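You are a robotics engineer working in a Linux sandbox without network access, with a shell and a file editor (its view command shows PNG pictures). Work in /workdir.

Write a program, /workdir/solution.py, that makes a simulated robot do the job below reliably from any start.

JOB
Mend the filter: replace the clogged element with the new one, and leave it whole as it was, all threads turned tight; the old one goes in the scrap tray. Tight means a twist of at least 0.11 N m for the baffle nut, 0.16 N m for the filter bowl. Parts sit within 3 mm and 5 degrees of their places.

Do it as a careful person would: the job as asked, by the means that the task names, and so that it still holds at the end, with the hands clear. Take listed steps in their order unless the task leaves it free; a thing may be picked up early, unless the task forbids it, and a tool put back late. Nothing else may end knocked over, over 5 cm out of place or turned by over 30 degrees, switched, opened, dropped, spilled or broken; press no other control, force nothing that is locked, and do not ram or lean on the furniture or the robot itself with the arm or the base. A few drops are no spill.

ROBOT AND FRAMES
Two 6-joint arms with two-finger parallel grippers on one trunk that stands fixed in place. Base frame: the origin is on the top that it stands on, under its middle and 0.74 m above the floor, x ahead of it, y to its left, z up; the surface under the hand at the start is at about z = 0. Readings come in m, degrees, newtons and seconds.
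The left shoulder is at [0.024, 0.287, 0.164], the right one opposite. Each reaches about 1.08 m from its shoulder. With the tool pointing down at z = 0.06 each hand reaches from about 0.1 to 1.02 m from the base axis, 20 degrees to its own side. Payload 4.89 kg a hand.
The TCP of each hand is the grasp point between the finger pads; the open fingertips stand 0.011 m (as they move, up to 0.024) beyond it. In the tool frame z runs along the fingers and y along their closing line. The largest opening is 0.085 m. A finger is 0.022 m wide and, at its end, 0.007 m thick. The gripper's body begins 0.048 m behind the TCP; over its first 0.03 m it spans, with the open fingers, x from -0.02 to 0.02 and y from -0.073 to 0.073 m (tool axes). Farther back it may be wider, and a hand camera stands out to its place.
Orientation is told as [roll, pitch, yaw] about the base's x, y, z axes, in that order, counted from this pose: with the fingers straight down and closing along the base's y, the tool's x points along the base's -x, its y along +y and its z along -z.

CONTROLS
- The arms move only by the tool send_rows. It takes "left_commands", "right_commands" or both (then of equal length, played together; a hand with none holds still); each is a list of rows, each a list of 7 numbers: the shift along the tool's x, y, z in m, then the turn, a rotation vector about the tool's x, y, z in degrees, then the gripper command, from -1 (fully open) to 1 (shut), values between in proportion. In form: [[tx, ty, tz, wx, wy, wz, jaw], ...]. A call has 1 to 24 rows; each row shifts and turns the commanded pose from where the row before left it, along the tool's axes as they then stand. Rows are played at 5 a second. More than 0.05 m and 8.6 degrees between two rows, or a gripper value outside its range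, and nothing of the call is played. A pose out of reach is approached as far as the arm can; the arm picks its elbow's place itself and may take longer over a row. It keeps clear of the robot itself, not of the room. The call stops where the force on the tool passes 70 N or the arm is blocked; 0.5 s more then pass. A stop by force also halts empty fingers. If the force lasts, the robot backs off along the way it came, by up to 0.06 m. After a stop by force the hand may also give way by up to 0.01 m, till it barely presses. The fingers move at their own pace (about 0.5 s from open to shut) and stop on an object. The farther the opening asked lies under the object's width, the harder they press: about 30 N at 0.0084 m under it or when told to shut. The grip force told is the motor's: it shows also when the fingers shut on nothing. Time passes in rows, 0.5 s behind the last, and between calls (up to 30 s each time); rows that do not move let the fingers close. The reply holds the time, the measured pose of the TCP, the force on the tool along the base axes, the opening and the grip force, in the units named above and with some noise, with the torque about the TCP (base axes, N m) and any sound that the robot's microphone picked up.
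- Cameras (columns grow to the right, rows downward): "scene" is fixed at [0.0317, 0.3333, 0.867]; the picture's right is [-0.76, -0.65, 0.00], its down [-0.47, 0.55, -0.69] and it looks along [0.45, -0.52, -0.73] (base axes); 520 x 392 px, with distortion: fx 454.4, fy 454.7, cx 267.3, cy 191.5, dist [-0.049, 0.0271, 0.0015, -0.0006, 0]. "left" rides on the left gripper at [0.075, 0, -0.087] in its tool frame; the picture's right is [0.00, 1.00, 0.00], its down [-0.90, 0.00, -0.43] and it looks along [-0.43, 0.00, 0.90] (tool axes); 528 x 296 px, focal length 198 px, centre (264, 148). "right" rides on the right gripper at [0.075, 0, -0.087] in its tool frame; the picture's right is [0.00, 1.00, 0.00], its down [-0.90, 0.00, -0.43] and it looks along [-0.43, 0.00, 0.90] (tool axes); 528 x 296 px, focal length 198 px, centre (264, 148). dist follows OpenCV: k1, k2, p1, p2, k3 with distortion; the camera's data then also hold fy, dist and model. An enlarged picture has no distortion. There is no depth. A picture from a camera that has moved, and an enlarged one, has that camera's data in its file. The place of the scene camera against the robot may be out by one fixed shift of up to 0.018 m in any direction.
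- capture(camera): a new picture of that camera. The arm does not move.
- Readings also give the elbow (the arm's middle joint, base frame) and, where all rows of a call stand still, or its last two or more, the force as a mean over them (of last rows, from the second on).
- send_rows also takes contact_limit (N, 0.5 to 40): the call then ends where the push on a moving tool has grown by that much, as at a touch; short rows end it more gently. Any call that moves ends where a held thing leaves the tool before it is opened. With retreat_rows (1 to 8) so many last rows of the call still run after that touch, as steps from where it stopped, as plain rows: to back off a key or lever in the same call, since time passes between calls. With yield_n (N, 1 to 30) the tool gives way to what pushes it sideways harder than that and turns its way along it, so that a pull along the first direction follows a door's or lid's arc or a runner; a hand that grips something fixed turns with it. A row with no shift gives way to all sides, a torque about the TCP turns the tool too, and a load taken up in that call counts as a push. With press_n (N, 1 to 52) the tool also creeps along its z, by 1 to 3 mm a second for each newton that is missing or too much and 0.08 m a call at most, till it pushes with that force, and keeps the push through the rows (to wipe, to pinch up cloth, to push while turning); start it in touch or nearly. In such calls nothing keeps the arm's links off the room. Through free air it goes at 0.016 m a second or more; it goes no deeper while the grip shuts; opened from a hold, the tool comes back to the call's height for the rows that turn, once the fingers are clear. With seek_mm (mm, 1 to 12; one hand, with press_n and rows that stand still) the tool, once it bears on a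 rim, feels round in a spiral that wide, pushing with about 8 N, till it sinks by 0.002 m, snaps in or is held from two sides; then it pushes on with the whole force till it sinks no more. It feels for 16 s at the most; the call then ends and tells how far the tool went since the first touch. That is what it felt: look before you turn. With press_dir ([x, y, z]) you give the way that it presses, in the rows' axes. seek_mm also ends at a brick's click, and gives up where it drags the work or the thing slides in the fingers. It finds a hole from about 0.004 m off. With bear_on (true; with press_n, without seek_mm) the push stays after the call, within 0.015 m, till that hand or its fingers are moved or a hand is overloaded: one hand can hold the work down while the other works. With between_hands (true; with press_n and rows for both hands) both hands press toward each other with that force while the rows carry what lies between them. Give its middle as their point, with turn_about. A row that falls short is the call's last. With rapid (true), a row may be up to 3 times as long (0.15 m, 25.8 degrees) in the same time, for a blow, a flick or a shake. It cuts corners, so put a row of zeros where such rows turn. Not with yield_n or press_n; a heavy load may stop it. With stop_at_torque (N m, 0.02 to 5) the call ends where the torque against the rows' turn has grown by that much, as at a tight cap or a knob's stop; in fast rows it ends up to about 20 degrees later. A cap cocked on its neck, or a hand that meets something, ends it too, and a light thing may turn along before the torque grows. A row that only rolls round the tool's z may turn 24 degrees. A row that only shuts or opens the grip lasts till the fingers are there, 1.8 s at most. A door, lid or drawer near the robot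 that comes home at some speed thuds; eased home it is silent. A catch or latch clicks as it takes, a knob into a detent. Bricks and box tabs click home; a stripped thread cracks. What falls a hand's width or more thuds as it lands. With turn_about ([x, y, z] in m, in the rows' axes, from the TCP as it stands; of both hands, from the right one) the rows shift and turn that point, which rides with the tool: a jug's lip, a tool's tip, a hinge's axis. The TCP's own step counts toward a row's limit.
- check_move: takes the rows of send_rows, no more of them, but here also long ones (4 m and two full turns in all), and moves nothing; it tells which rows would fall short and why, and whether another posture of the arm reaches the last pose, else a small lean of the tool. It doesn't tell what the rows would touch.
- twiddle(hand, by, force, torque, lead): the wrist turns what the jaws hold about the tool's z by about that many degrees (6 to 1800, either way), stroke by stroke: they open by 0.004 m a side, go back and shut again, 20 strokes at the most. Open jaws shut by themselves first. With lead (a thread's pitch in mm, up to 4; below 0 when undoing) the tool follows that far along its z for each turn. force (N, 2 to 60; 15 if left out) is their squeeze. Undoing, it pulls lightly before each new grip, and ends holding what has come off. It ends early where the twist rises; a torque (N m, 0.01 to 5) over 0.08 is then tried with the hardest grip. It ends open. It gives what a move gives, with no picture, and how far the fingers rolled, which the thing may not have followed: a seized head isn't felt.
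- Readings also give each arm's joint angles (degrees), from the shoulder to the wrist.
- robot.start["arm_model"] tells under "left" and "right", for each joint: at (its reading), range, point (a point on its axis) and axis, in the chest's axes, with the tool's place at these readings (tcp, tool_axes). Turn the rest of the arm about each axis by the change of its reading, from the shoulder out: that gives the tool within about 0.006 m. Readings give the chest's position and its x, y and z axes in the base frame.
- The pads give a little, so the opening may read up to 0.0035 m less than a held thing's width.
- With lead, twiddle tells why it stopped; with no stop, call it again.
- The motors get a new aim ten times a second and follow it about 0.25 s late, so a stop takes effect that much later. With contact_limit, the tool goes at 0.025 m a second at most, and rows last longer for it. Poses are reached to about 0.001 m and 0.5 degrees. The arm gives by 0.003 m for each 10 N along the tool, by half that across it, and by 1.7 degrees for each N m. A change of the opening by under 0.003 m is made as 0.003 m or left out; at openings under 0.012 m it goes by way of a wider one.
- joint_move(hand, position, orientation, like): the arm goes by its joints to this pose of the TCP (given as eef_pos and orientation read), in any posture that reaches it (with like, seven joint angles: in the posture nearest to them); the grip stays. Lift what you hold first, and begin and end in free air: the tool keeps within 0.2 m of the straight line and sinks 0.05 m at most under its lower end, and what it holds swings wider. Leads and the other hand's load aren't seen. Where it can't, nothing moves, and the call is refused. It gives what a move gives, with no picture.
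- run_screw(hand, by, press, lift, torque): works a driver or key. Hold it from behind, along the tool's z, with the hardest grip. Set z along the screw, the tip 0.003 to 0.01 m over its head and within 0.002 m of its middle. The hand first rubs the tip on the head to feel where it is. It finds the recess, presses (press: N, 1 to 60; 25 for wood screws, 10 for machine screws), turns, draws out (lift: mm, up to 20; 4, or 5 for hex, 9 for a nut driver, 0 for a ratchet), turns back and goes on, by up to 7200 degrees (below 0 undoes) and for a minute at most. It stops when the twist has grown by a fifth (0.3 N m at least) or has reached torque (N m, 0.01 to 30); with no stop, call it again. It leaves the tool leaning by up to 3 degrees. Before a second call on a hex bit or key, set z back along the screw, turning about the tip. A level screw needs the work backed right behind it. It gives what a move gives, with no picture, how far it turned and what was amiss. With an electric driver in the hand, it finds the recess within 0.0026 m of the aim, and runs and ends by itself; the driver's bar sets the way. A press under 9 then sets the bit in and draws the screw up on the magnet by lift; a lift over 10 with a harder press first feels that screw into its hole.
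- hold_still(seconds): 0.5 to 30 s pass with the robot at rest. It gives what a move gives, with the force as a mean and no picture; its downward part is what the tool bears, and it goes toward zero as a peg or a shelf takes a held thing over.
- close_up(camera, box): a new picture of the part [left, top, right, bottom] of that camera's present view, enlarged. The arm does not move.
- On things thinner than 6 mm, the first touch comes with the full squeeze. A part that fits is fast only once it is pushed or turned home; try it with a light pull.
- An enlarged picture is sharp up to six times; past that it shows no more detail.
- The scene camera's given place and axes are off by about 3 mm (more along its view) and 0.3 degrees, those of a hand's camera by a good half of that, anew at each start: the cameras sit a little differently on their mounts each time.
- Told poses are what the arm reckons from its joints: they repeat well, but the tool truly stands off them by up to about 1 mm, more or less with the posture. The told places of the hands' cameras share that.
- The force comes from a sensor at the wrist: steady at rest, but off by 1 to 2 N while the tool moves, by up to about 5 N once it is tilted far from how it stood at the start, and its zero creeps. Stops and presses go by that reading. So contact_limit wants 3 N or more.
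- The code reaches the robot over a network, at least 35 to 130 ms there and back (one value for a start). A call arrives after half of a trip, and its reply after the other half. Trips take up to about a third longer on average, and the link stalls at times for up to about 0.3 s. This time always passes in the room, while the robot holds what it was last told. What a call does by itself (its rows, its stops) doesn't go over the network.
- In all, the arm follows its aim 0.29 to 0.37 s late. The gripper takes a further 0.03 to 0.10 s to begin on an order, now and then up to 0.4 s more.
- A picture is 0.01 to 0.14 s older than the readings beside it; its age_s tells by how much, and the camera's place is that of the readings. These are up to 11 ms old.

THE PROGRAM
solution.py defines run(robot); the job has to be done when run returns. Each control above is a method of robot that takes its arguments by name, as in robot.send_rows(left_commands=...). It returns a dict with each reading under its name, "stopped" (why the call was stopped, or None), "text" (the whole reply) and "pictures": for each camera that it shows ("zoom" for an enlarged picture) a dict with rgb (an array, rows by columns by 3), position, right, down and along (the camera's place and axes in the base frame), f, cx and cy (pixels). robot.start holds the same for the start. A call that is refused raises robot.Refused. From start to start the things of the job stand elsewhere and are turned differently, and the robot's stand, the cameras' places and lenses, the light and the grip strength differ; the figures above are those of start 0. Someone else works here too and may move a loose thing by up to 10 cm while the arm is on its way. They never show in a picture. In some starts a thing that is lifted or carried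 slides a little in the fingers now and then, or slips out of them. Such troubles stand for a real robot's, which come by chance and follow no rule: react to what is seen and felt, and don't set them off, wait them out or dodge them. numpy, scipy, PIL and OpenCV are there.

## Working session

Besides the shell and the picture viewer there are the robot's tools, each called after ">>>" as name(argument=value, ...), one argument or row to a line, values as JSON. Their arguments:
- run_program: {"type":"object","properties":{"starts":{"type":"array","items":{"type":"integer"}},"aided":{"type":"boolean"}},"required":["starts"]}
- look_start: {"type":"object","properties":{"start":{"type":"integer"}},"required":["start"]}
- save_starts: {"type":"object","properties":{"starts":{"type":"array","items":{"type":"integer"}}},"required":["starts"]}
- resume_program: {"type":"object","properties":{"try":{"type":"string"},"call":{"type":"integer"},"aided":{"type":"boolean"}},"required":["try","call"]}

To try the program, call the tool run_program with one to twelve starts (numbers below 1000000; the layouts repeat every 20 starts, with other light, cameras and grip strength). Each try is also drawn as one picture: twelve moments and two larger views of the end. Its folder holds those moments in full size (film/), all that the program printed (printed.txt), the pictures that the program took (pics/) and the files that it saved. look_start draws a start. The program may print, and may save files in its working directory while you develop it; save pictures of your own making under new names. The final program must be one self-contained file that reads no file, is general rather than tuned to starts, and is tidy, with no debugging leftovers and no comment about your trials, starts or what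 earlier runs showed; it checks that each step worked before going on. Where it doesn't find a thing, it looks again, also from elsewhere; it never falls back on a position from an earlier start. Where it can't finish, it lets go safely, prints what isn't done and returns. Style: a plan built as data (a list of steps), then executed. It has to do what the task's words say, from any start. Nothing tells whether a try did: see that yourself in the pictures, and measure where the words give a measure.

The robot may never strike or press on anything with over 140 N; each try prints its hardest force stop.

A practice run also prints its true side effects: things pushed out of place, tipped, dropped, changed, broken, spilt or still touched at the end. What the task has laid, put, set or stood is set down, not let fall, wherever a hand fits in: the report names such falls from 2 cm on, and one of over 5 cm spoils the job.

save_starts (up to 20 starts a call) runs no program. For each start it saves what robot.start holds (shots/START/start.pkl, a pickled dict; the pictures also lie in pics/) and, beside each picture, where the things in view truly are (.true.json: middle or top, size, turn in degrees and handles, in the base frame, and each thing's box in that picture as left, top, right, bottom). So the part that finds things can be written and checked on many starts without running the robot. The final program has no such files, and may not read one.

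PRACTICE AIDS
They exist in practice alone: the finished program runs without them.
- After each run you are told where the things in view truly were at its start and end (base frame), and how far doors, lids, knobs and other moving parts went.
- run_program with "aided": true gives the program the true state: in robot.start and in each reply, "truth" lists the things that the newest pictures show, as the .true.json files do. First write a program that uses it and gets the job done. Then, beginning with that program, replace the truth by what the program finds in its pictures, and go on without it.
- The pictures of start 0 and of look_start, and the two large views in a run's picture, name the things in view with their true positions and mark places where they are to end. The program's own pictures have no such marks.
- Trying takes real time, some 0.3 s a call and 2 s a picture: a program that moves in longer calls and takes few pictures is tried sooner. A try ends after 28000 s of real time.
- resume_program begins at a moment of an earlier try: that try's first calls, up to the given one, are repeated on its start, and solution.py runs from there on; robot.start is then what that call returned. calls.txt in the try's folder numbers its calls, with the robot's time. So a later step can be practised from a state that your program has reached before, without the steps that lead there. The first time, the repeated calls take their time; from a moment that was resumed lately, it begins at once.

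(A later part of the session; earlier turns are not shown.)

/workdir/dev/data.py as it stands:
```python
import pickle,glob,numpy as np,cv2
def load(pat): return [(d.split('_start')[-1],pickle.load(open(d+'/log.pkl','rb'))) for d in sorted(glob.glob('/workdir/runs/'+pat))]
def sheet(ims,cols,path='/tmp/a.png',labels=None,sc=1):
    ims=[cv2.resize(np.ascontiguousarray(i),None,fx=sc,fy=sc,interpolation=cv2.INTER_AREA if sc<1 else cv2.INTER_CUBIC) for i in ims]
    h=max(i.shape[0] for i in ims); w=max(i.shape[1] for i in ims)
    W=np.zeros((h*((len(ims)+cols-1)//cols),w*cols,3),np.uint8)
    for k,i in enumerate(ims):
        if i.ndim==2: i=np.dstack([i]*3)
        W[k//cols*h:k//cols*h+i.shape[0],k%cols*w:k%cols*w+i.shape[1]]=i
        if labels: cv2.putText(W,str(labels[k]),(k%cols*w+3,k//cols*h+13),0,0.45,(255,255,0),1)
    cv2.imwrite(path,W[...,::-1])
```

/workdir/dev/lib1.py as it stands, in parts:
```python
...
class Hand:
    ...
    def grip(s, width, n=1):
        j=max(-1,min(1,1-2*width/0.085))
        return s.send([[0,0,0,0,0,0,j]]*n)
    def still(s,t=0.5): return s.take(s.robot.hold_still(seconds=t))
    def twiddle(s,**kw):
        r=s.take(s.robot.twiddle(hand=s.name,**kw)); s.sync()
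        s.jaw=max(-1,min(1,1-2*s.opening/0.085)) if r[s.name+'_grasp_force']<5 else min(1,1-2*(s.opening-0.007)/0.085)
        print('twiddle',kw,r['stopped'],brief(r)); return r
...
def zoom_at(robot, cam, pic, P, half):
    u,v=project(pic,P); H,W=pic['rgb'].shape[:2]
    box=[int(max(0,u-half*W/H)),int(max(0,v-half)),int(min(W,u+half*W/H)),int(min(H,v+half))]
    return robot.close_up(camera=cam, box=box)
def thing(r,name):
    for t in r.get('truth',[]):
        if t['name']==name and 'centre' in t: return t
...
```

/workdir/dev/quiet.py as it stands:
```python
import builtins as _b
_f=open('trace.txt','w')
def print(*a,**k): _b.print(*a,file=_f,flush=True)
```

View /tmp/a.png

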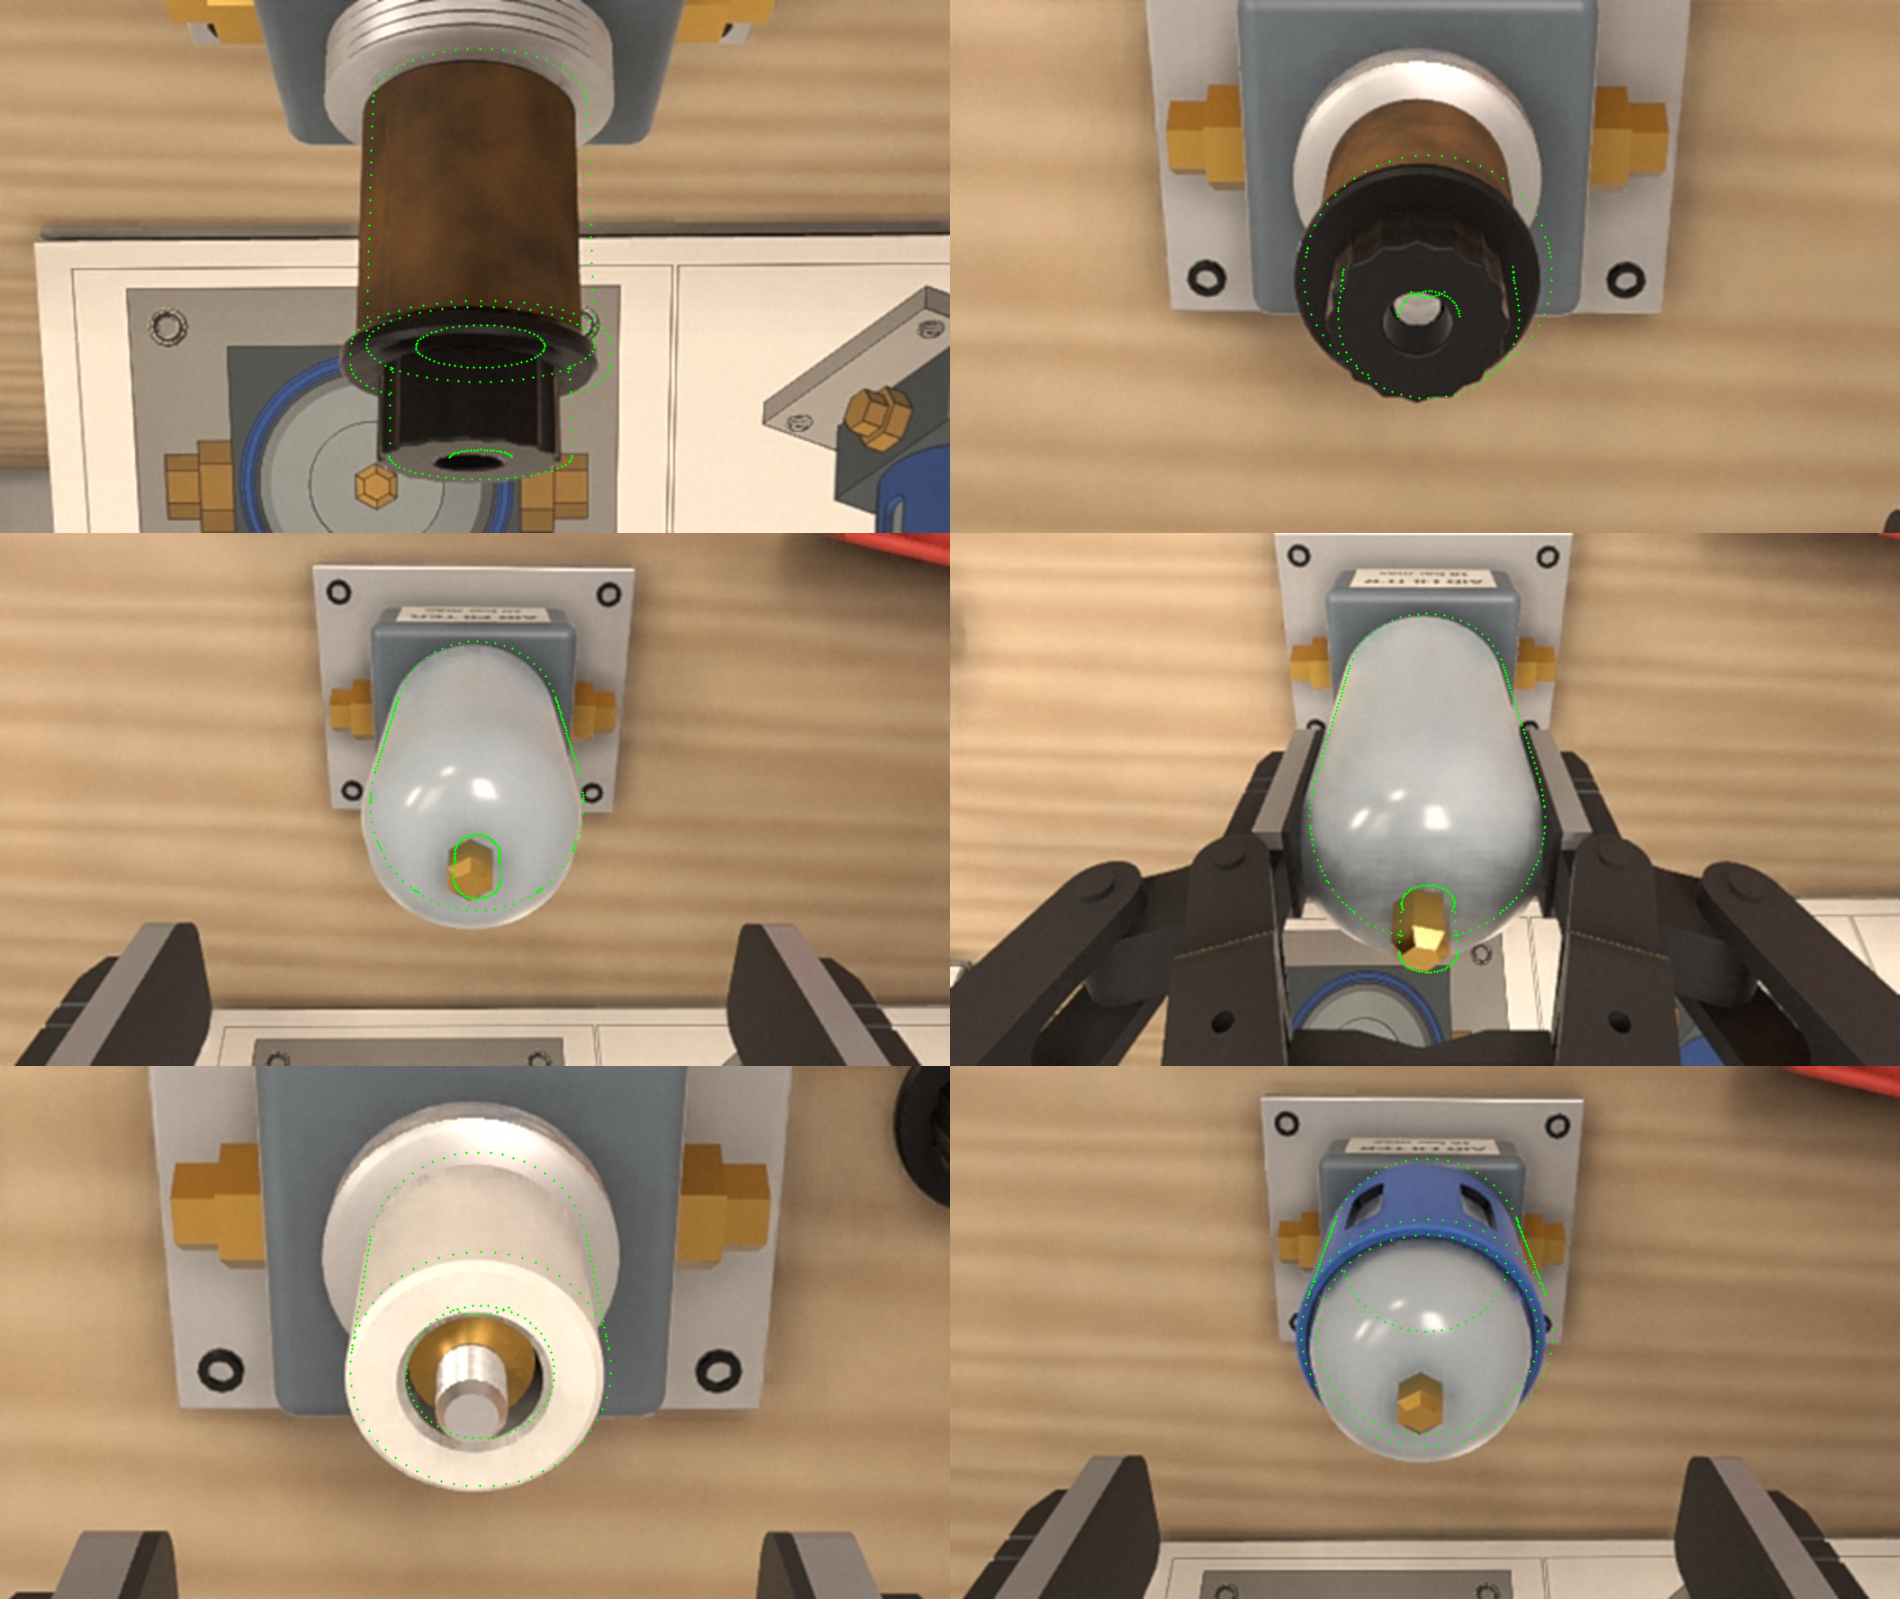

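```bash
cd /workdir/dev; cat > e11.py <<'E'
class Done(Exception): pass
def run(robot):
    h=Hand(robot,'right'); l=Hand(robot,'left')
    known={}; log=[]
    G={'bowl guard':(0.048,0.058,0.085,0.0568),'filter bowl':(0.054,0.089,0.08,0.0486),'baffle nut':(0.0285,0.015,0.045,0.024),'clogged element':(0.04,0.036,0.05,0.03),'new element':(0.04,0.036,0.05,0.03)}
    def snap(tag,n=None,P=None,half=50):
        r=robot.capture(camera='right'); pic=r['pictures']['right']
        for t in r['truth']:
            if 'centre' in t: known[t['name']]=t
        e=dict(tag=tag,name=n,pic=pic,truth=r['truth'],p=h.p,a=h.a,opening=h.opening)
        if P is not None: e['zoom']=zoom_at(robot,'right',pic,P,half)['pictures']['zoom']
        log.append(e)
        if n:
            t=thing(r,n)
            print(tag,n,h.r['t'],'op',h.opening,'rel',None if t is None else (np.round((np.array(t['centre'])-h.p)*1000,1),t['tilt'],t['yaw'],t['centre']))
    def go(*a,**k):
        r=h.go(*a,**k)
        if r['stopped'] and 'changed by' not in r['stopped']: print('   STOP',r['stopped'],h.p)
        s=[l for l in r['text'].split('\n') if 'sound' in l or 'short' in l]
        if s: print('   ',s)
        return r['stopped']
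    def fine(p,a=None):
        p=np.array(p,float); go(p,a)
        for i in range(4):
            e=p-h.p
            if np.hypot(e[0],e[1])<0.0004: break
            go(h.cp+[e[0],e[1],0.001*(-1)**i])
    def at(p,z): return np.array([p[0],p[1],z])
    def base(n): t=known[n]; return at(t['centre'],t['foot_top_z'][0])
    def held(n): return h.opening>G[n][3]-0.006 and h.r['right_grasp_force']>5
    def inhand(tag,n): snap(tag,n,h.p+[0,0,G[n][1]/2-G[n][0]],{'bowl guard':85,'filter bowl':105,'baffle nut':40}.get(n,50))
    def lost(n):
        print('LOST',n,h.p); snap('lost',n); h.grip(0.085); h.still(1); go(at(h.cp,0.26),0); snap('lost2',n); print('   ',known[n])
        if 10<known[n]['tilt']<170 or (known[n]['tilt']>10 and 'element' not in n and 'guard' not in n): raise Done
    def pick(n):
        for k in range(4):
            b=base(n); d=F-b; y=0
            if 0.02<np.hypot(d[0],d[1])<0.11:
                y=np.degrees(np.arctan2(d[1],d[0])); y=(y+90)%180-90
            go(at(h.cp,max(h.cp[2],0.19))); go(at(b,0.19),y); snap('over',n,b+[0,0,G[n][1]/2],50)
            b=base(n); h.grip(G[n][2]); go(at(b,0.19)); go(b+[0,0,G[n][1]+0.045]); snap('near',n,b+[0,0,G[n][1]/2],70 if G[n][3]>0.04 else 40)
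            if np.linalg.norm(base(n)-b)>0.003: print('MOVED',n); continue
            fine(b+[0,0,G[n][1]+0.04]); go(h.cp+[0,0,b[2]+G[n][0]-h.p[2]],step=0.005,contact_limit=6); h.grip(0.0); inhand('grip',n)
            if not held(n): print('MISS',n); h.grip(0.085); continue
            return
        raise Done
    def lift(n,z):
        if not go(h.cp+[0,0,0.012],step=0.003): go(at(h.cp,z+G[n][0]),step=0.012)
        if held(n): inhand('lift',n)
        return held(n)
    def carry(n,p,z,zc):
        if not lift(n,zc): return False
        go(at(p,h.cp[2]),0,step=0.03)
        if not held(n): return False
        inhand('carry',n)
        go(at(p,min(h.cp[2],z+G[n][0]+0.012)),step=0.02)
        if not held(n): return False
        fine(at(p,h.cp[2])); inhand('low',n)
        return held(n)
    def lower(n,z):
        s=go(at(h.cp,z+G[n][0]-0.006),step=0.003,contact_limit=4); print('   touch',bool(s),round(h.p[2]-G[n][0]-z,4)); inhand('touch',n)
    def release(n):
        h.grip(G[n][2]); go(at(h.cp,0.19),[0,0,h.ca[2]]); go(None,0); h.grip(0.085); snap('left',n,base(n)+[0,0,G[n][1]/2],50)
    def move(n,p,z,zc,zin=None,have=False,rel=True):
        for k in range(4):
            if not have: pick(n)
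            have=False
            if carry(n,p,z if zin is None else zin,zc):
                lower(n,z)
                if rel: release(n)
                return
            lost(n)
        raise Done
    def undo(n,lead):
        pick(n)
        for i in range(6):
            r=h.twiddle(by=-1800,force=30,lead=-lead)
            if r['stopped']: break
        go(None,[0,0,h.ca[2]]); inhand('off',n)
    def tighten(n,lead,tq):
        for i in range(6):
            r=h.twiddle(by=1800,force=15,lead=lead,torque=tq)
            if r['stopped']: break
        snap('tight',n); release(n)
    def around(tag,z,zc,half):
        for y in (0,90,180,-90):
            go(at(F,z),y); snap(tag,None,F+[0,0,zc],half)
        go(None,0)
    spots=[]
    def spot(r):
        best=None
        for x in np.arange(0.16,0.42,0.01):
            for y in np.arange(-0.3,0.3,0.01):
                p=np.array([x,y,0]); c=min(np.hypot(*(p-F)[:2])-0.06,F[0]+0.08-x)
                for n,t in known.items():
                    if 'leaflet' in n or n in('bowl guard','filter bowl','baffle nut','clogged element'): continue
                    c=min(c,np.hypot(*(p-t['centre'])[:2])-np.hypot(*t['size'][:2])/2*(0.75 if 'plate' in n else 1))
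                for q in spots: c=min(c,np.hypot(*(p-q)[:2])-0.03)
                s=min(c,0.07)*10-np.hypot(*(p-F)[:2])
                if best is None or s>best[0]: best=(s,p,c)
        spots.append(best[1]); print('spot',best); return best[1]
    try:
        l.go([l.p[0],l.p[1],0.42],0); l.go([0.45,0.47,0.42],0)
        go([h.p[0],h.p[1],0.38],0); go([0.4,-0.15,0.38],0); snap('s0')
        go([0.33,-0.1,0.30],0); snap('s1')
        go([0.21,-0.1,0.30],0); snap('s2')
        go([0.22,0.08,0.30],0); snap('s3')
        go([0.33,0.08,0.30],0); snap('s4')
        F=at(known['filter bowl']['centre'],0)
        around('Fall',0.16,0.07,65)
        move('bowl guard',spot(0.03),0,0.132)
        around('Fbowl',0.16,0.08,60)
        undo('filter bowl',2); move('filter bowl',spot(0.03),0,0.105,have=True)
        around('Fnut',0.13,0.085,35)
        undo('baffle nut',1.25); move('baffle nut',spot(0.03),0,0.11,have=True)
        go(at(F,0.13)); snap('Fold',None,F+[0,0,0.07],40)
        move('clogged element',known['scrap tray']['centre'],0.004,0.105)
        go(at(F,0.19)); around('Fstem',0.13,0.07,40)
        move('new element',F,0.045,0.105,zin=0.09)
        go(at(F,0.13)); snap('Fnew',None,F+[0,0,0.07],40)
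        move('baffle nut',F,0.088,0.11,rel=False); tighten('baffle nut',1.25,0.2)
        move('filter bowl',F,0.042,0.11,zin=0.096,rel=False); tighten('filter bowl',2,0.28)
        move('bowl guard',F,0.036,0.132,zin=0.12)
        print('FINISHED',h.r['t'])
    except Done: print('GAVE UP')
    finally: pickle.dump(log,open('log.pkl','wb'))
E
cat quiet.py lib1.py e11.py > ../solution.py; df -h /workdir | tail -1; du -sh /workdir/runs
```

```text
/dev/vda        252G  2.3G   79G   3% /
870M	/workdir/runs
```

>>> run_program(
  starts=[40,41],
  aided=true,
)

```text
start 40: the program ran to its end; ended at 906 s after 415 calls; force stops 0; side effects: none; picture: runs/014_start40/film.png
truly, at the start (base frame, m): new element middle [0.287, -0.059, 0.018], turned -81.0 degrees; filter bowl middle [0.348, -0.1, 0.081], turned -90.0 degrees; bowl guard middle [0.348, -0.1, 0.065], turned -90.0 degrees; scrap tray top [0.335, 0.103, 0.004], turned -90.0 degrees; pallet leaflet middle [0.626, -0.55, 0.133], turned -90.0 degrees; filter leaflet middle [0.588, -0.074, 0.133], turned -94.0 degrees; scrap tray middle [0.335, 0.103, 0.015], turned -90.0 degrees; pallet plate middle [0.318, -0.35, 0.022], turned -86.0 degrees
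truly, at the end (base frame, m): filter bowl middle [0.348, -0.1, 0.081], turned -86.0 degrees; bowl guard middle [0.348, -0.1, 0.066], turned -90.0 degrees; clogged element middle [0.335, 0.103, 0.022], turned -90.0 degrees; scrap tray top [0.335, 0.103, 0.004], turned -90.0 degrees; filter leaflet middle [0.588, -0.074, 0.133], turned -94.0 degrees; scrap tray middle [0.335, 0.103, 0.015], turned -90.0 degrees; pallet plate middle [0.318, -0.35, 0.022], turned -86.0 degrees

start 41: the program ran to its end; ended at 785 s after 385 calls; force stops 0; side effects: none; picture: runs/014_start41/film.png
truly, at the start (base frame, m): new element middle [0.26, -0.125, 0.018], turned -101.0 degrees; filter bowl middle [0.348, -0.1, 0.081], turned -90.0 degrees; bowl guard middle [0.348, -0.1, 0.065], turned -90.0 degrees; scrap tray top [0.309, 0.121, 0.004], turned -65.0 degrees; filter leaflet middle [0.539, -0.071, 0.133], turned -92.0 degrees; scrap tray middle [0.309, 0.121, 0.015], turned -65.0 degrees; pallet plate middle [0.318, -0.35, 0.022], turned -86.0 degrees; pallet leaflet middle [0.627, -0.55, 0.133], turned -90.0 degrees
truly, at the end (base frame, m): new element middle [0.349, -0.1, 0.063], turned -117.0 degrees; baffle nut middle [0.348, -0.1, 0.088], turned -96.0 degrees; filter bowl middle [0.213, -0.301, 0.045], turned -92.0 degrees; bowl guard middle [0.239, -0.02, 0.029], turned -90.0 degrees; scrap tray top [0.309, 0.121, 0.004], turned -65.0 degrees; pallet plate middle [0.318, -0.35, 0.022], turned -86.0 degrees; pallet foot middle [0.248, -0.51, 0.021], turned -90.0 degrees; pallet foot middle [0.248, -0.59, 0.021], turned -90.0 degrees; filter leaflet middle [0.539, -0.071, 0.133], turned -92.0 degrees
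```

```bash
cd /workdir/runs; grep -v '^twiddle' 014_start40/trace.txt | cut -c1-150 | tail -60; echo; tail -22 014_start41/trace.txt | cut -c1-250
```

```text
left filter bowl 230.1 op 0.0849 rel (array([   0.7,    0.3, -144.7]), 0, -89.0, [0.28, -0.21, 0.045])
over baffle nut 252.1 op 0.0849 rel (array([   0.6,   -0.2, -101.3]), 0, -90.0, [0.348, -0.1, 0.088])
near baffle nut 255.6 op 0.045 rel (array([  0.7,   0.4, -52.3]), 0, -90.0, [0.348, -0.1, 0.088])
grip baffle nut 259.7 op 0.0239 rel (array([  0. ,   0. , -21.9]), 0, -90.0, [0.348, -0.1, 0.088])
off baffle nut 442.8 op 0.0239 rel (array([  0.5,  -0.2, -21.6]), 1, 91.0, [0.348, -0.1, 0.101])
spot (0.5362807280739375, array([ 0.2 , -0.03,  0.  ]), 0.0704928487092866)
lift baffle nut 445.6 op 0.0239 rel (array([  0.5,   0. , -21.2]), 1, 91.0, [0.348, -0.1, 0.117])
carry baffle nut 451.1 op 0.0239 rel (array([  0.1,  -0.3, -21.1]), 1, -89.0, [0.2, -0.03, 0.117])
low baffle nut 457.5 op 0.0239 rel (array([ -0.1,  -0.4, -22. ]), 1, -89.0, [0.2, -0.031, 0.019])
   touch True 0.0008
touch baffle nut 459.6 op 0.0239 rel (array([ -0.4,   0.2, -21.3]), 1, -89.0, [0.2, -0.03, 0.008])
left baffle nut 464.9 op 0.0849 rel (array([  -0.1,   -0.2, -181.3]), 0, -89.0, [0.2, -0.03, 0.008])
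over clogged element 469.0 op 0.0849 rel (array([   0.8,    0.7, -127.1]), 0, -90.0, [0.348, -0.1, 0.063])
near clogged element 472.3 op 0.0499 rel (array([  0.5,   0.5, -63.4]), 0, -90.0, [0.348, -0.1, 0.063])
grip clogged element 480.1 op 0.0301 rel (array([ -0.1,  -0.2, -22. ]), 0, -90.0, [0.348, -0.1, 0.063])
lift clogged element 483.5 op 0.0301 rel (array([ -0.3,   0.1, -21.6]), 0, -90.0, [0.347, -0.1, 0.124])
carry clogged element 485.8 op 0.0301 rel (array([  0.2,  -0.5, -21.4]), 0, -90.0, [0.334, 0.102, 0.123])
low clogged element 492.2 op 0.0301 rel (array([  0.4,  -0.3, -22.3]), 0, -90.0, [0.335, 0.103, 0.033])
   touch True -0.0003
touch clogged element 494.2 op 0.0301 rel (array([  0.1,  -0.5, -21.7]), 0, -90.0, [0.335, 0.103, 0.022])
left clogged element 499.6 op 0.0853 rel (array([   0.7,    0.1, -168.1]), 0, -90.0, [0.335, 0.103, 0.022])
over new element 524.0 op 0.0853 rel (array([   0.8,    0.1, -172. ]), 0, -81.0, [0.287, -0.059, 0.018])
near new element 527.5 op 0.0505 rel (array([  1. ,   0.5, -63.5]), 0, -81.0, [0.287, -0.059, 0.018])
grip new element 535.6 op 0.0291 rel (array([ -0.9,   0.6, -22.2]), 0, -80.0, [0.287, -0.058, 0.018])
lift new element 539.8 op 0.0291 rel (array([ -0.2,   1.2, -22.1]), 0, -80.0, [0.287, -0.058, 0.123])
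carry new element 541.7 op 0.0291 rel (array([ -1.2,   0.5, -21.9]), 0, -46.0, [0.346, -0.1, 0.123])
low new element 547.3 op 0.0291 rel (array([ -0.7,   0.1, -22.5]), 0, -46.0, [0.348, -0.1, 0.12])
   touch True 0.0
touch new element 552.5 op 0.0291 rel (array([ -0.8,   0. , -22. ]), 0, -46.0, [0.348, -0.1, 0.063])
left new element 557.1 op 0.0853 rel (array([   0.2,   -0.2, -127. ]), 0, -46.0, [0.348, -0.1, 0.063])
over baffle nut 561.4 op 0.0853 rel (array([   1. ,    0.9, -182.3]), 0, -89.0, [0.2, -0.03, 0.008])
near baffle nut 565.3 op 0.0453 rel (array([  0.9,   1.1, -52.1]), 0, -89.0, [0.2, -0.03, 0.008])
grip baffle nut 570.9 op 0.0239 rel (array([ -0.1,  -0.1, -20.7]), 0, -89.0, [0.2, -0.03, 0.008])
lift baffle nut 575.1 op 0.0239 rel (array([  0.1,  -0.1, -21.2]), 0, -89.0, [0.2, -0.03, 0.117])
carry baffle nut 577.3 op 0.0239 rel (array([  0.2,   0. , -20.7]), 0, -89.0, [0.348, -0.1, 0.118])
low baffle nut 582.9 op 0.0239 rel (array([  0.6,   0. , -20.7]), 0, -89.0, [0.348, -0.1, 0.108])
   touch True 0.0007
touch baffle nut 585.0 op 0.0239 rel (array([  0.4,   0. , -21.2]), 0, -89.0, [0.348, -0.1, 0.096])
tight baffle nut 736.9 op 0.0363 rel (array([  0.9,  -0.1, -20.2]), 0, -104.0, [0.348, -0.1, 0.088])
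left baffle nut 742.0 op 0.0853 rel (array([   1.4,    0.1, -101.7]), 0, -104.0, [0.348, -0.1, 0.088])
over filter bowl 744.6 op 0.0853 rel (array([   0.9,    0.3, -144.6]), 0, -89.0, [0.28, -0.21, 0.045])
near filter bowl 747.9 op 0.0803 rel (array([  0.1,  -0.1, -88.7]), 0, -89.0, [0.28, -0.21, 0.045])
grip filter bowl 758.6 op 0.0487 rel (array([ 0.1, -0.6, -8.9]), 0, -89.0, [0.28, -0.211, 0.045])
lift filter bowl 762.8 op 0.0487 rel (array([-0.2,  0. , -9.8]), 0, -89.0, [0.279, -0.211, 0.154])
carry filter bowl 764.7 op 0.0487 rel (array([ 0. , -0.4, -9.5]), 0, -89.0, [0.348, -0.1, 0.154])
low filter bowl 766.7 op 0.0487 rel (array([ 0.2, -0.1, -9.3]), 0, -89.0, [0.348, -0.1, 0.153])
   touch True 0.0005
touch filter bowl 772.5 op 0.0487 rel (array([ 0.3,  0.1, -9.5]), 0, -89.0, [0.348, -0.1, 0.087])
tight filter bowl 860.4 op 0.0728 rel (array([  0.7,   0.2, -12. ]), 0, -86.0, [0.348, -0.1, 0.081])
left filter bowl 866.5 op 0.0849 rel (array([   0.9,   -0.1, -108.8]), 0, -86.0, [0.348, -0.1, 0.081])
over bowl guard 869.1 op 0.0849 rel (array([  -0.2,    0.7, -160.6]), 0, -90.0, [0.219, -0.13, 0.029])
near bowl guard 872.4 op 0.0849 rel (array([  0.1,   1.1, -73.5]), 0, -90.0, [0.219, -0.13, 0.029])
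grip bowl guard 881.5 op 0.0567 rel (array([  0.4,   0.2, -19.1]), 0, -90.0, [0.219, -0.13, 0.029])
lift bowl guard 885.8 op 0.0567 rel (array([ -0.1,   0. , -18.7]), 0, -90.0, [0.218, -0.13, 0.16])
carry bowl guard 887.8 op 0.0567 rel (array([  0.2,  -0.6, -18.6]), 0, -90.0, [0.348, -0.101, 0.16])
low bowl guard 893.3 op 0.0567 rel (array([  0.7,  -0.6, -18.7]), 0, -90.0, [0.348, -0.101, 0.16])
   touch True 0.0015
touch bowl guard 901.5 op 0.0567 rel (array([  0.3,  -0.3, -19.5]), 0, -90.0, [0.348, -0.1, 0.066])
left bowl guard 905.9 op 0.0853 rel (array([   0.5,    0.3, -123.4]), 0, -90.0, [0.348, -0.1, 0.066])
FINISHED 905.9

left baffle nut 729.3 op 0.0851 rel (array([  -0.3,    0. , -101.8]), 0, -96.0, [0.348, -0.1, 0.088])
over filter bowl 731.7 op 0.0851 rel (array([   0.3,   -0.8, -145.2]), 0, -88.0, [0.249, -0.221, 0.045])
near filter bowl 734.9 op 0.0803 rel (array([-15.9, -37.6, -89.6]), 1, -90.0, [0.233, -0.258, 0.045])
MOVED filter bowl
over filter bowl 737.1 op 0.0803 rel (array([ -19. ,  -43.5, -144.8]), 0, -92.0, [0.213, -0.301, 0.045])
    ["right hand out of reach, approached as far as the arm can: row 2 (row 2: the arm would meet the robot's body; short by 0.014 m and 0.0 degrees)"]
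near filter bowl 740.2 op 0.0803 rel (array([   0.1,   -0.7, -102.9]), 0, -92.0, [0.213, -0.301, 0.045])
    ["right hand out of reach, approached as far as the arm can: row 1 (row 1: the arm would meet the robot's body; short by 0.004 m and 0.0 degrees)"]
    ["right hand out of reach, approached as far as the arm can: row 1 (row 1: the arm would meet the robot's body; short by 0.004 m and 0.0 degrees)"]
grip filter bowl 747.0 op 0.0 rel (array([   0.4,   -0.6, -101.5]), 0, -92.0, [0.213, -0.301, 0.045])
MISS filter bowl
over filter bowl 750.9 op 0.0851 rel (array([   0.1,   -0.6, -257.1]), 0, -92.0, [0.213, -0.301, 0.045])
near filter bowl 754.0 op 0.0803 rel (array([   0. ,   -0.4, -200.6]), 0, -92.0, [0.213, -0.301, 0.045])
    ["right hand out of reach, approached as far as the arm can: row 1 (row 1: the arm would meet the robot's body; short by 0.005 m and 0.0 degrees)"]
grip filter bowl 762.9 op 0.0 rel (array([   0.4,   -0.1, -102.9]), 0, -92.0, [0.213, -0.301, 0.045])
MISS filter bowl
over filter bowl 767.4 op 0.0848 rel (array([   0.1,    0. , -351.3]), 0, -92.0, [0.213, -0.301, 0.045])
near filter bowl 770.7 op 0.08 rel (array([   0. ,   -0.3, -295.4]), 0, -92.0, [0.213, -0.301, 0.045])
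    ["right hand out of reach, approached as far as the arm can: row 1 (row 1: the arm would meet the robot's body; short by 0.005 m and 0.0 degrees)"]
grip filter bowl 783.1 op 0.0 rel (array([   0.2,   -0.9, -102.5]), 0, -92.0, [0.213, -0.301, 0.045])
MISS filter bowl
GAVE UP
```

```bash
cd /workdir/dev; cat > e12.py <<'E'
def run(robot):
    h=Hand(robot,'right'); l=Hand(robot,'left')
    def scan(h,ys):
        for yaw in (0,):
          for y in ys:
            line=''
            for x in np.arange(0.10,0.35,0.03):
                R=h.R
                rows=[[*(R.T@(np.array([x,y,0.2])-h.p)),0,0,0,-1],[0,0,0.172,0,0,0,-1]]
                r=robot.check_move(**{h.name+'_commands':[[float(v) for v in q] for q in rows]})
                t=r['text']
                line+=' .' if 'short' not in t or 'no row' in t.lower() else (' P' if 'posture' in t and 'no other' not in t and 'No other' not in t else ' X')
                if t not in seen and len(seen)<14 and (len(seen)<2 or np.random.rand()<0.3): seen.append(t)
            print(h.name,round(y,2),line)
    seen=[]
    l.go([l.p[0],l.p[1],0.42],0); l.go([0.45,0.47,0.42],0)
    h.go([h.p[0],h.p[1],0.38],0); h.go([0.33,-0.1,0.3],0)
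    scan(h,np.arange(-0.5,0.36,0.05))
    h.go([0.45,-0.47,0.42],0); l.go([0.33,0.1,0.3],0)
    scan(l,np.arange(-0.5,-0.1,0.05))
    for t in seen: print(t)
    print(robot.start['arm_model']['right'])
E
cat quiet.py lib1.py e12.py > ../solution.py
```

```text
(no output)
```

>>> run_program(
  starts=[41],
  aided=true,
)

```text
start 41: the program ran to its end; ended at 28 s after 240 calls; force stops 0; side effects: none; picture: runs/015_start41/film.png
truly, at the start (base frame, m): new element middle [0.26, -0.125, 0.018], turned -101.0 degrees; filter bowl middle [0.348, -0.1, 0.081], turned -90.0 degrees; bowl guard middle [0.348, -0.1, 0.065], turned -90.0 degrees; scrap tray top [0.309, 0.121, 0.004], turned -65.0 degrees; filter leaflet middle [0.539, -0.071, 0.133], turned -92.0 degrees; scrap tray middle [0.309, 0.121, 0.015], turned -65.0 degrees; pallet plate middle [0.318, -0.35, 0.022], turned -86.0 degrees; pallet leaflet middle [0.627, -0.55, 0.133], turned -90.0 degrees
truly, at the end (base frame, m): filter bowl middle [0.348, -0.1, 0.081], turned -90.0 degrees; bowl guard middle [0.348, -0.1, 0.065], turned -90.0 degrees; scrap tray top [0.309, 0.121, 0.004], turned -65.0 degrees; scrap tray middle [0.309, 0.121, 0.015], turned -65.0 degrees; filter leaflet middle [0.539, -0.071, 0.133], turned -92.0 degrees; pallet leaflet middle [0.627, -0.55, 0.133], turned -90.0 degrees; pallet plate middle [0.318, -0.35, 0.022], turned -86.0 degrees
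```

```bash
cd /workdir/runs; cat 015_start41/trace.txt | cut -c1-900
```

```text
right -0.5  P P P P P P P . .
right -0.45  P P P P P P P . .
right -0.4  P P P P P P P . .
right -0.35  P P P P P P P . .
right -0.3  P P P P P P . . .
right -0.25  P P P P P . . . .
right -0.2  P P P . . . . . .
right -0.15  . . . . . . . . .
right -0.1  . . . . . . . . .
right -0.05  . . . . . . . . .
right -0.0  P . . . . . . . .
right 0.05  . . . . . . . . .
right 0.1  . . . . . . . . .
right 0.15  P P P . . . . . .
right 0.2  P P P P P . . . .
right 0.25  P P P P P P P . .
right 0.3  P P P P P P P . .
right 0.35  P P P P P P P . .
left -0.5  P P P P P P P P P
left -0.45  P P P P P P P P P
left -0.4  P P P P P P . . .
left -0.35  P P P P P P P . .
left -0.3  P P P P P P P . .
left -0.25  P P P P P P P . .
left -0.2  P P P P P . . . .
left -0.15  P P P . . . . . .
right hand would fall short: row 1, 2 (row 1: the arm would meet the robot's body; short by 0.19 m and 0.0 degrees; no clear posture reaches the last pose from here)
right hand would fall short: row 1, 2 (row 1: the arm would meet the robot's body; short by 0.17 m and 0.0 degrees; no clear posture reaches the last pose from here)
right hand would fall short: row 1, 2 (row 1: the arm would meet the robot's body; short by 0.077 m and 0.0 degrees; no clear posture reaches the last pose from here; it does with the tool turned by [-11.0, 11.0, 0.0] degrees about the base axes)
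right hand would fall short: row 1, 2 (row 1: the arm would meet the robot's body; short by 0.09 m and 0.0 degrees; no clear posture reaches the last pose from here; it does with the tool turned by [0.0, 30.0, 0.0] degrees about the base axes)
right hand would fall short: row 1, 2 (row 1: the arm would meet the robot's body; short by 0.118 m and 0.0 degrees; no clear posture reaches the last pose from here)
every row is in reach
right hand would fall short: row 1, 2 (row 1: the arm would meet the robot's body; short by 0.079 m and 0.0 degrees; no clear posture reaches the last pose from here)
right hand would fall short: row 1, 2 (row 1: the arm would meet the robot's body; short by 0.037 m and 0.0 degrees; no clear posture reaches the last pose from here)
right hand would fall short: row 1, 2 (row 1: the arm would meet the robot's body; short by 0.006 m and 0.0 degrees; no clear posture reaches the last pose from here; it does with the tool turned by [-30.0, 0.0, 0.0] degrees about the base axes)
right hand would fall short: row 2 (row 2: the arm would meet the robot's body; short by 0.133 m and 0.0 degrees; no clear posture reaches the last pose from here; it does with the tool turned by [-30.0, 0.0, 0.0] degrees about the base axes)
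right hand would fall short: row 2 (row 2: the arm would meet the robot's body; short by 0.058 m and 0.0 degrees; no clear posture reaches the last pose from here; it does with the tool turned by [-15.0, 0.0, 0.0] degrees about the base axes)
right hand would fall short: row 2 (row 2: the arm would meet the robot's body; short by 0.125 m and 0.0 degrees; no clear posture reaches the last pose from here; it does with the tool turned by [-15.0, 0.0, 0.0] degrees about the base axes)
right hand would fall short: row 2 (row 2: the arm would meet the robot's body; short by 0.114 m and 0.0 degrees; no clear posture reaches the last pose from here; it does with the tool turned by [-15.0, 0.0, 0.0] degrees about the base axes)
right hand would fall short: row 2 (row 2: the arm would meet the robot's body; short by 0.009 m and 0.0 degrees; no clear posture reaches the last pose from here; it does with the tool turned by [-15.0, 0.0, 0.0] degrees about the base axes)
{'at': [-1.57, -10.59, 0.0, 95.6, 85.03, 89.98, -1.55], 'range': [[-170.0, 170.0], [-95.0, 112.0], [0.0, 0.0], [2.0, 164.0], [-66.0, 273.0], [-170.0, 170.0], [-175.0, 175.0]], 'point': [[0.06, -0.42, 0.0], [0.0638, -0.2821, 0.0], [0.0638, -0.2821, 0.0], [-0.0179, -0.4109, 0.4178], [0.3725, -0.4216, 0.4519], [0.3759, -0.2946, 0.4519], [0.476, -0.2973, 0.3519]], 'axis': [[0.0, 0.0, 1.0], [0.0274, 0.9996, 0.0], [0.0, 0.0, 0.0], [0.0274, 0.9996, 0.0], [-0.0274, -0.9996, 0.0], [-0.9996, 0.0274, -0.0004], [0.0004, 0.0004, -1.0]], 'slides': [False, False, False, False, False, False, False], 'tcp': [0.476, -0.2973, 0.2099], 'tool_axes': [[-1.0, 0.0004, -0.0004], [0.0004, 1.0, 0.0004], [0.0004, 0.0004, -1.0]]}
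```

```bash
cd /workdir/dev; cat > v1.py <<'E'
from data import *
for s,log in load('01[23]_start*'):
    K={}
    for e in log[:6]:
        for t in e['truth']:
            if 'centre' in t: K[t['name']]=t
    E=K['new element']['centre'];T=K['scrap tray']['centre']
    last=[t for e in log for t in e['truth'] if t['name']=='new element'][-1]['centre']
    print(s,K['filter bowl']['centre'][:2],'E',E[:2],round(np.hypot(E[0]-.06,abs(E[1])-.42),3),'->',last[:2] if np.hypot(last[0]-E[0],last[1]-E[1])>.01 else '','T',T[:2],K['scrap tray']['yaw'],round(np.hypot(T[0]-.06,abs(T[1])-.42),3))
E
python3 v1.py; cp e11.py e13.py; sed -i 's/c=min(np.hypot(\*(p-F)\[:2\])-0.06,F\[0\]+0.08-x)/c=min(np.hypot(*(p-F)[:2])-0.06,F[0]+0.08-x,np.hypot(x-0.06,abs(y)-0.42)-0.28)/' e13.py; grep -c 0.42 e13.py; cat quiet.py lib1.py e13.py > ../solution.py
```

```text
20 [0.348, -0.1] E [0.287, -0.059] 0.426 ->  T [0.335, 0.103] -90.0 0.42
21 [0.348, -0.1] E [0.26, -0.125] 0.356 ->  T [0.309, 0.121] -65.0 0.389
22 [0.348, 0.0] E [0.337, -0.08] 0.439 ->  T [0.281, 0.171] -54.0 0.333
23 [0.348, 0.05] E [0.369, -0.033] 0.495 -> [0.29, -0.031] T [0.314, 0.212] -118.0 0.328
24 [0.298, -0.05] E [0.357, -0.122] 0.421 -> [0.275, -0.14] T [0.29, 0.158] -91.0 0.349
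25 [0.348, -0.05] E [0.31, -0.116] 0.394 ->  T [0.203, 0.026] -94.0 0.419
26 [0.348, 0.05] E [0.204, -0.041] 0.405 ->  T [0.233, 0.123] -109.0 0.344
27 [0.298, -0.05] E [0.239, -0.183] 0.297 ->  T [0.263, 0.162] -64.0 0.328
28 [0.298, -0.05] E [0.322, 0.015] 0.482 ->  T [0.144, 0.053] -101.0 0.376
29 [0.348, -0.05] E [0.304, -0.116] 0.39 ->  T [0.26, 0.1] -109.0 0.377
30 [0.298, -0.05] E [0.28, -0.129] 0.365 ->  T [0.134, 0.066] -101.0 0.362
31 [0.348, 0.0] E [0.238, -0.071] 0.392 ->  T [0.381, 0.191] -87.0 0.394
32 [0.348, 0.0] E [0.235, -0.092] 0.372 ->  T [0.259, 0.171] -102.0 0.319
33 [0.298, -0.05] E [0.277, -0.137] 0.357 -> [0.272, -0.202] T [0.267, 0.105] -109.0 0.377
34 [0.298, 0.0] E [0.235, -0.14] 0.33 ->  T [0.188, 0.131] -129.0 0.316
35 [0.348, -0.15] E [0.391, -0.227] 0.383 ->  T [0.181, -0.114] 64.0 0.329
36 [0.298, -0.1] E [0.195, -0.09] 0.357 ->  T [0.198, 0.086] -88.0 0.361
37 [0.248, -0.1] E [0.216, -0.192] 0.276 -> [0.293, -0.244] T [0.103, -0.17] 92.0 0.254
38 [0.298, -0.05] E [0.218, -0.151] 0.312 ->  T [0.307, 0.105] -61.0 0.4
39 [0.348, 0.0] E [0.212, 0.021] 0.427 ->  T [0.309, 0.18] -58.0 0.346
3
```

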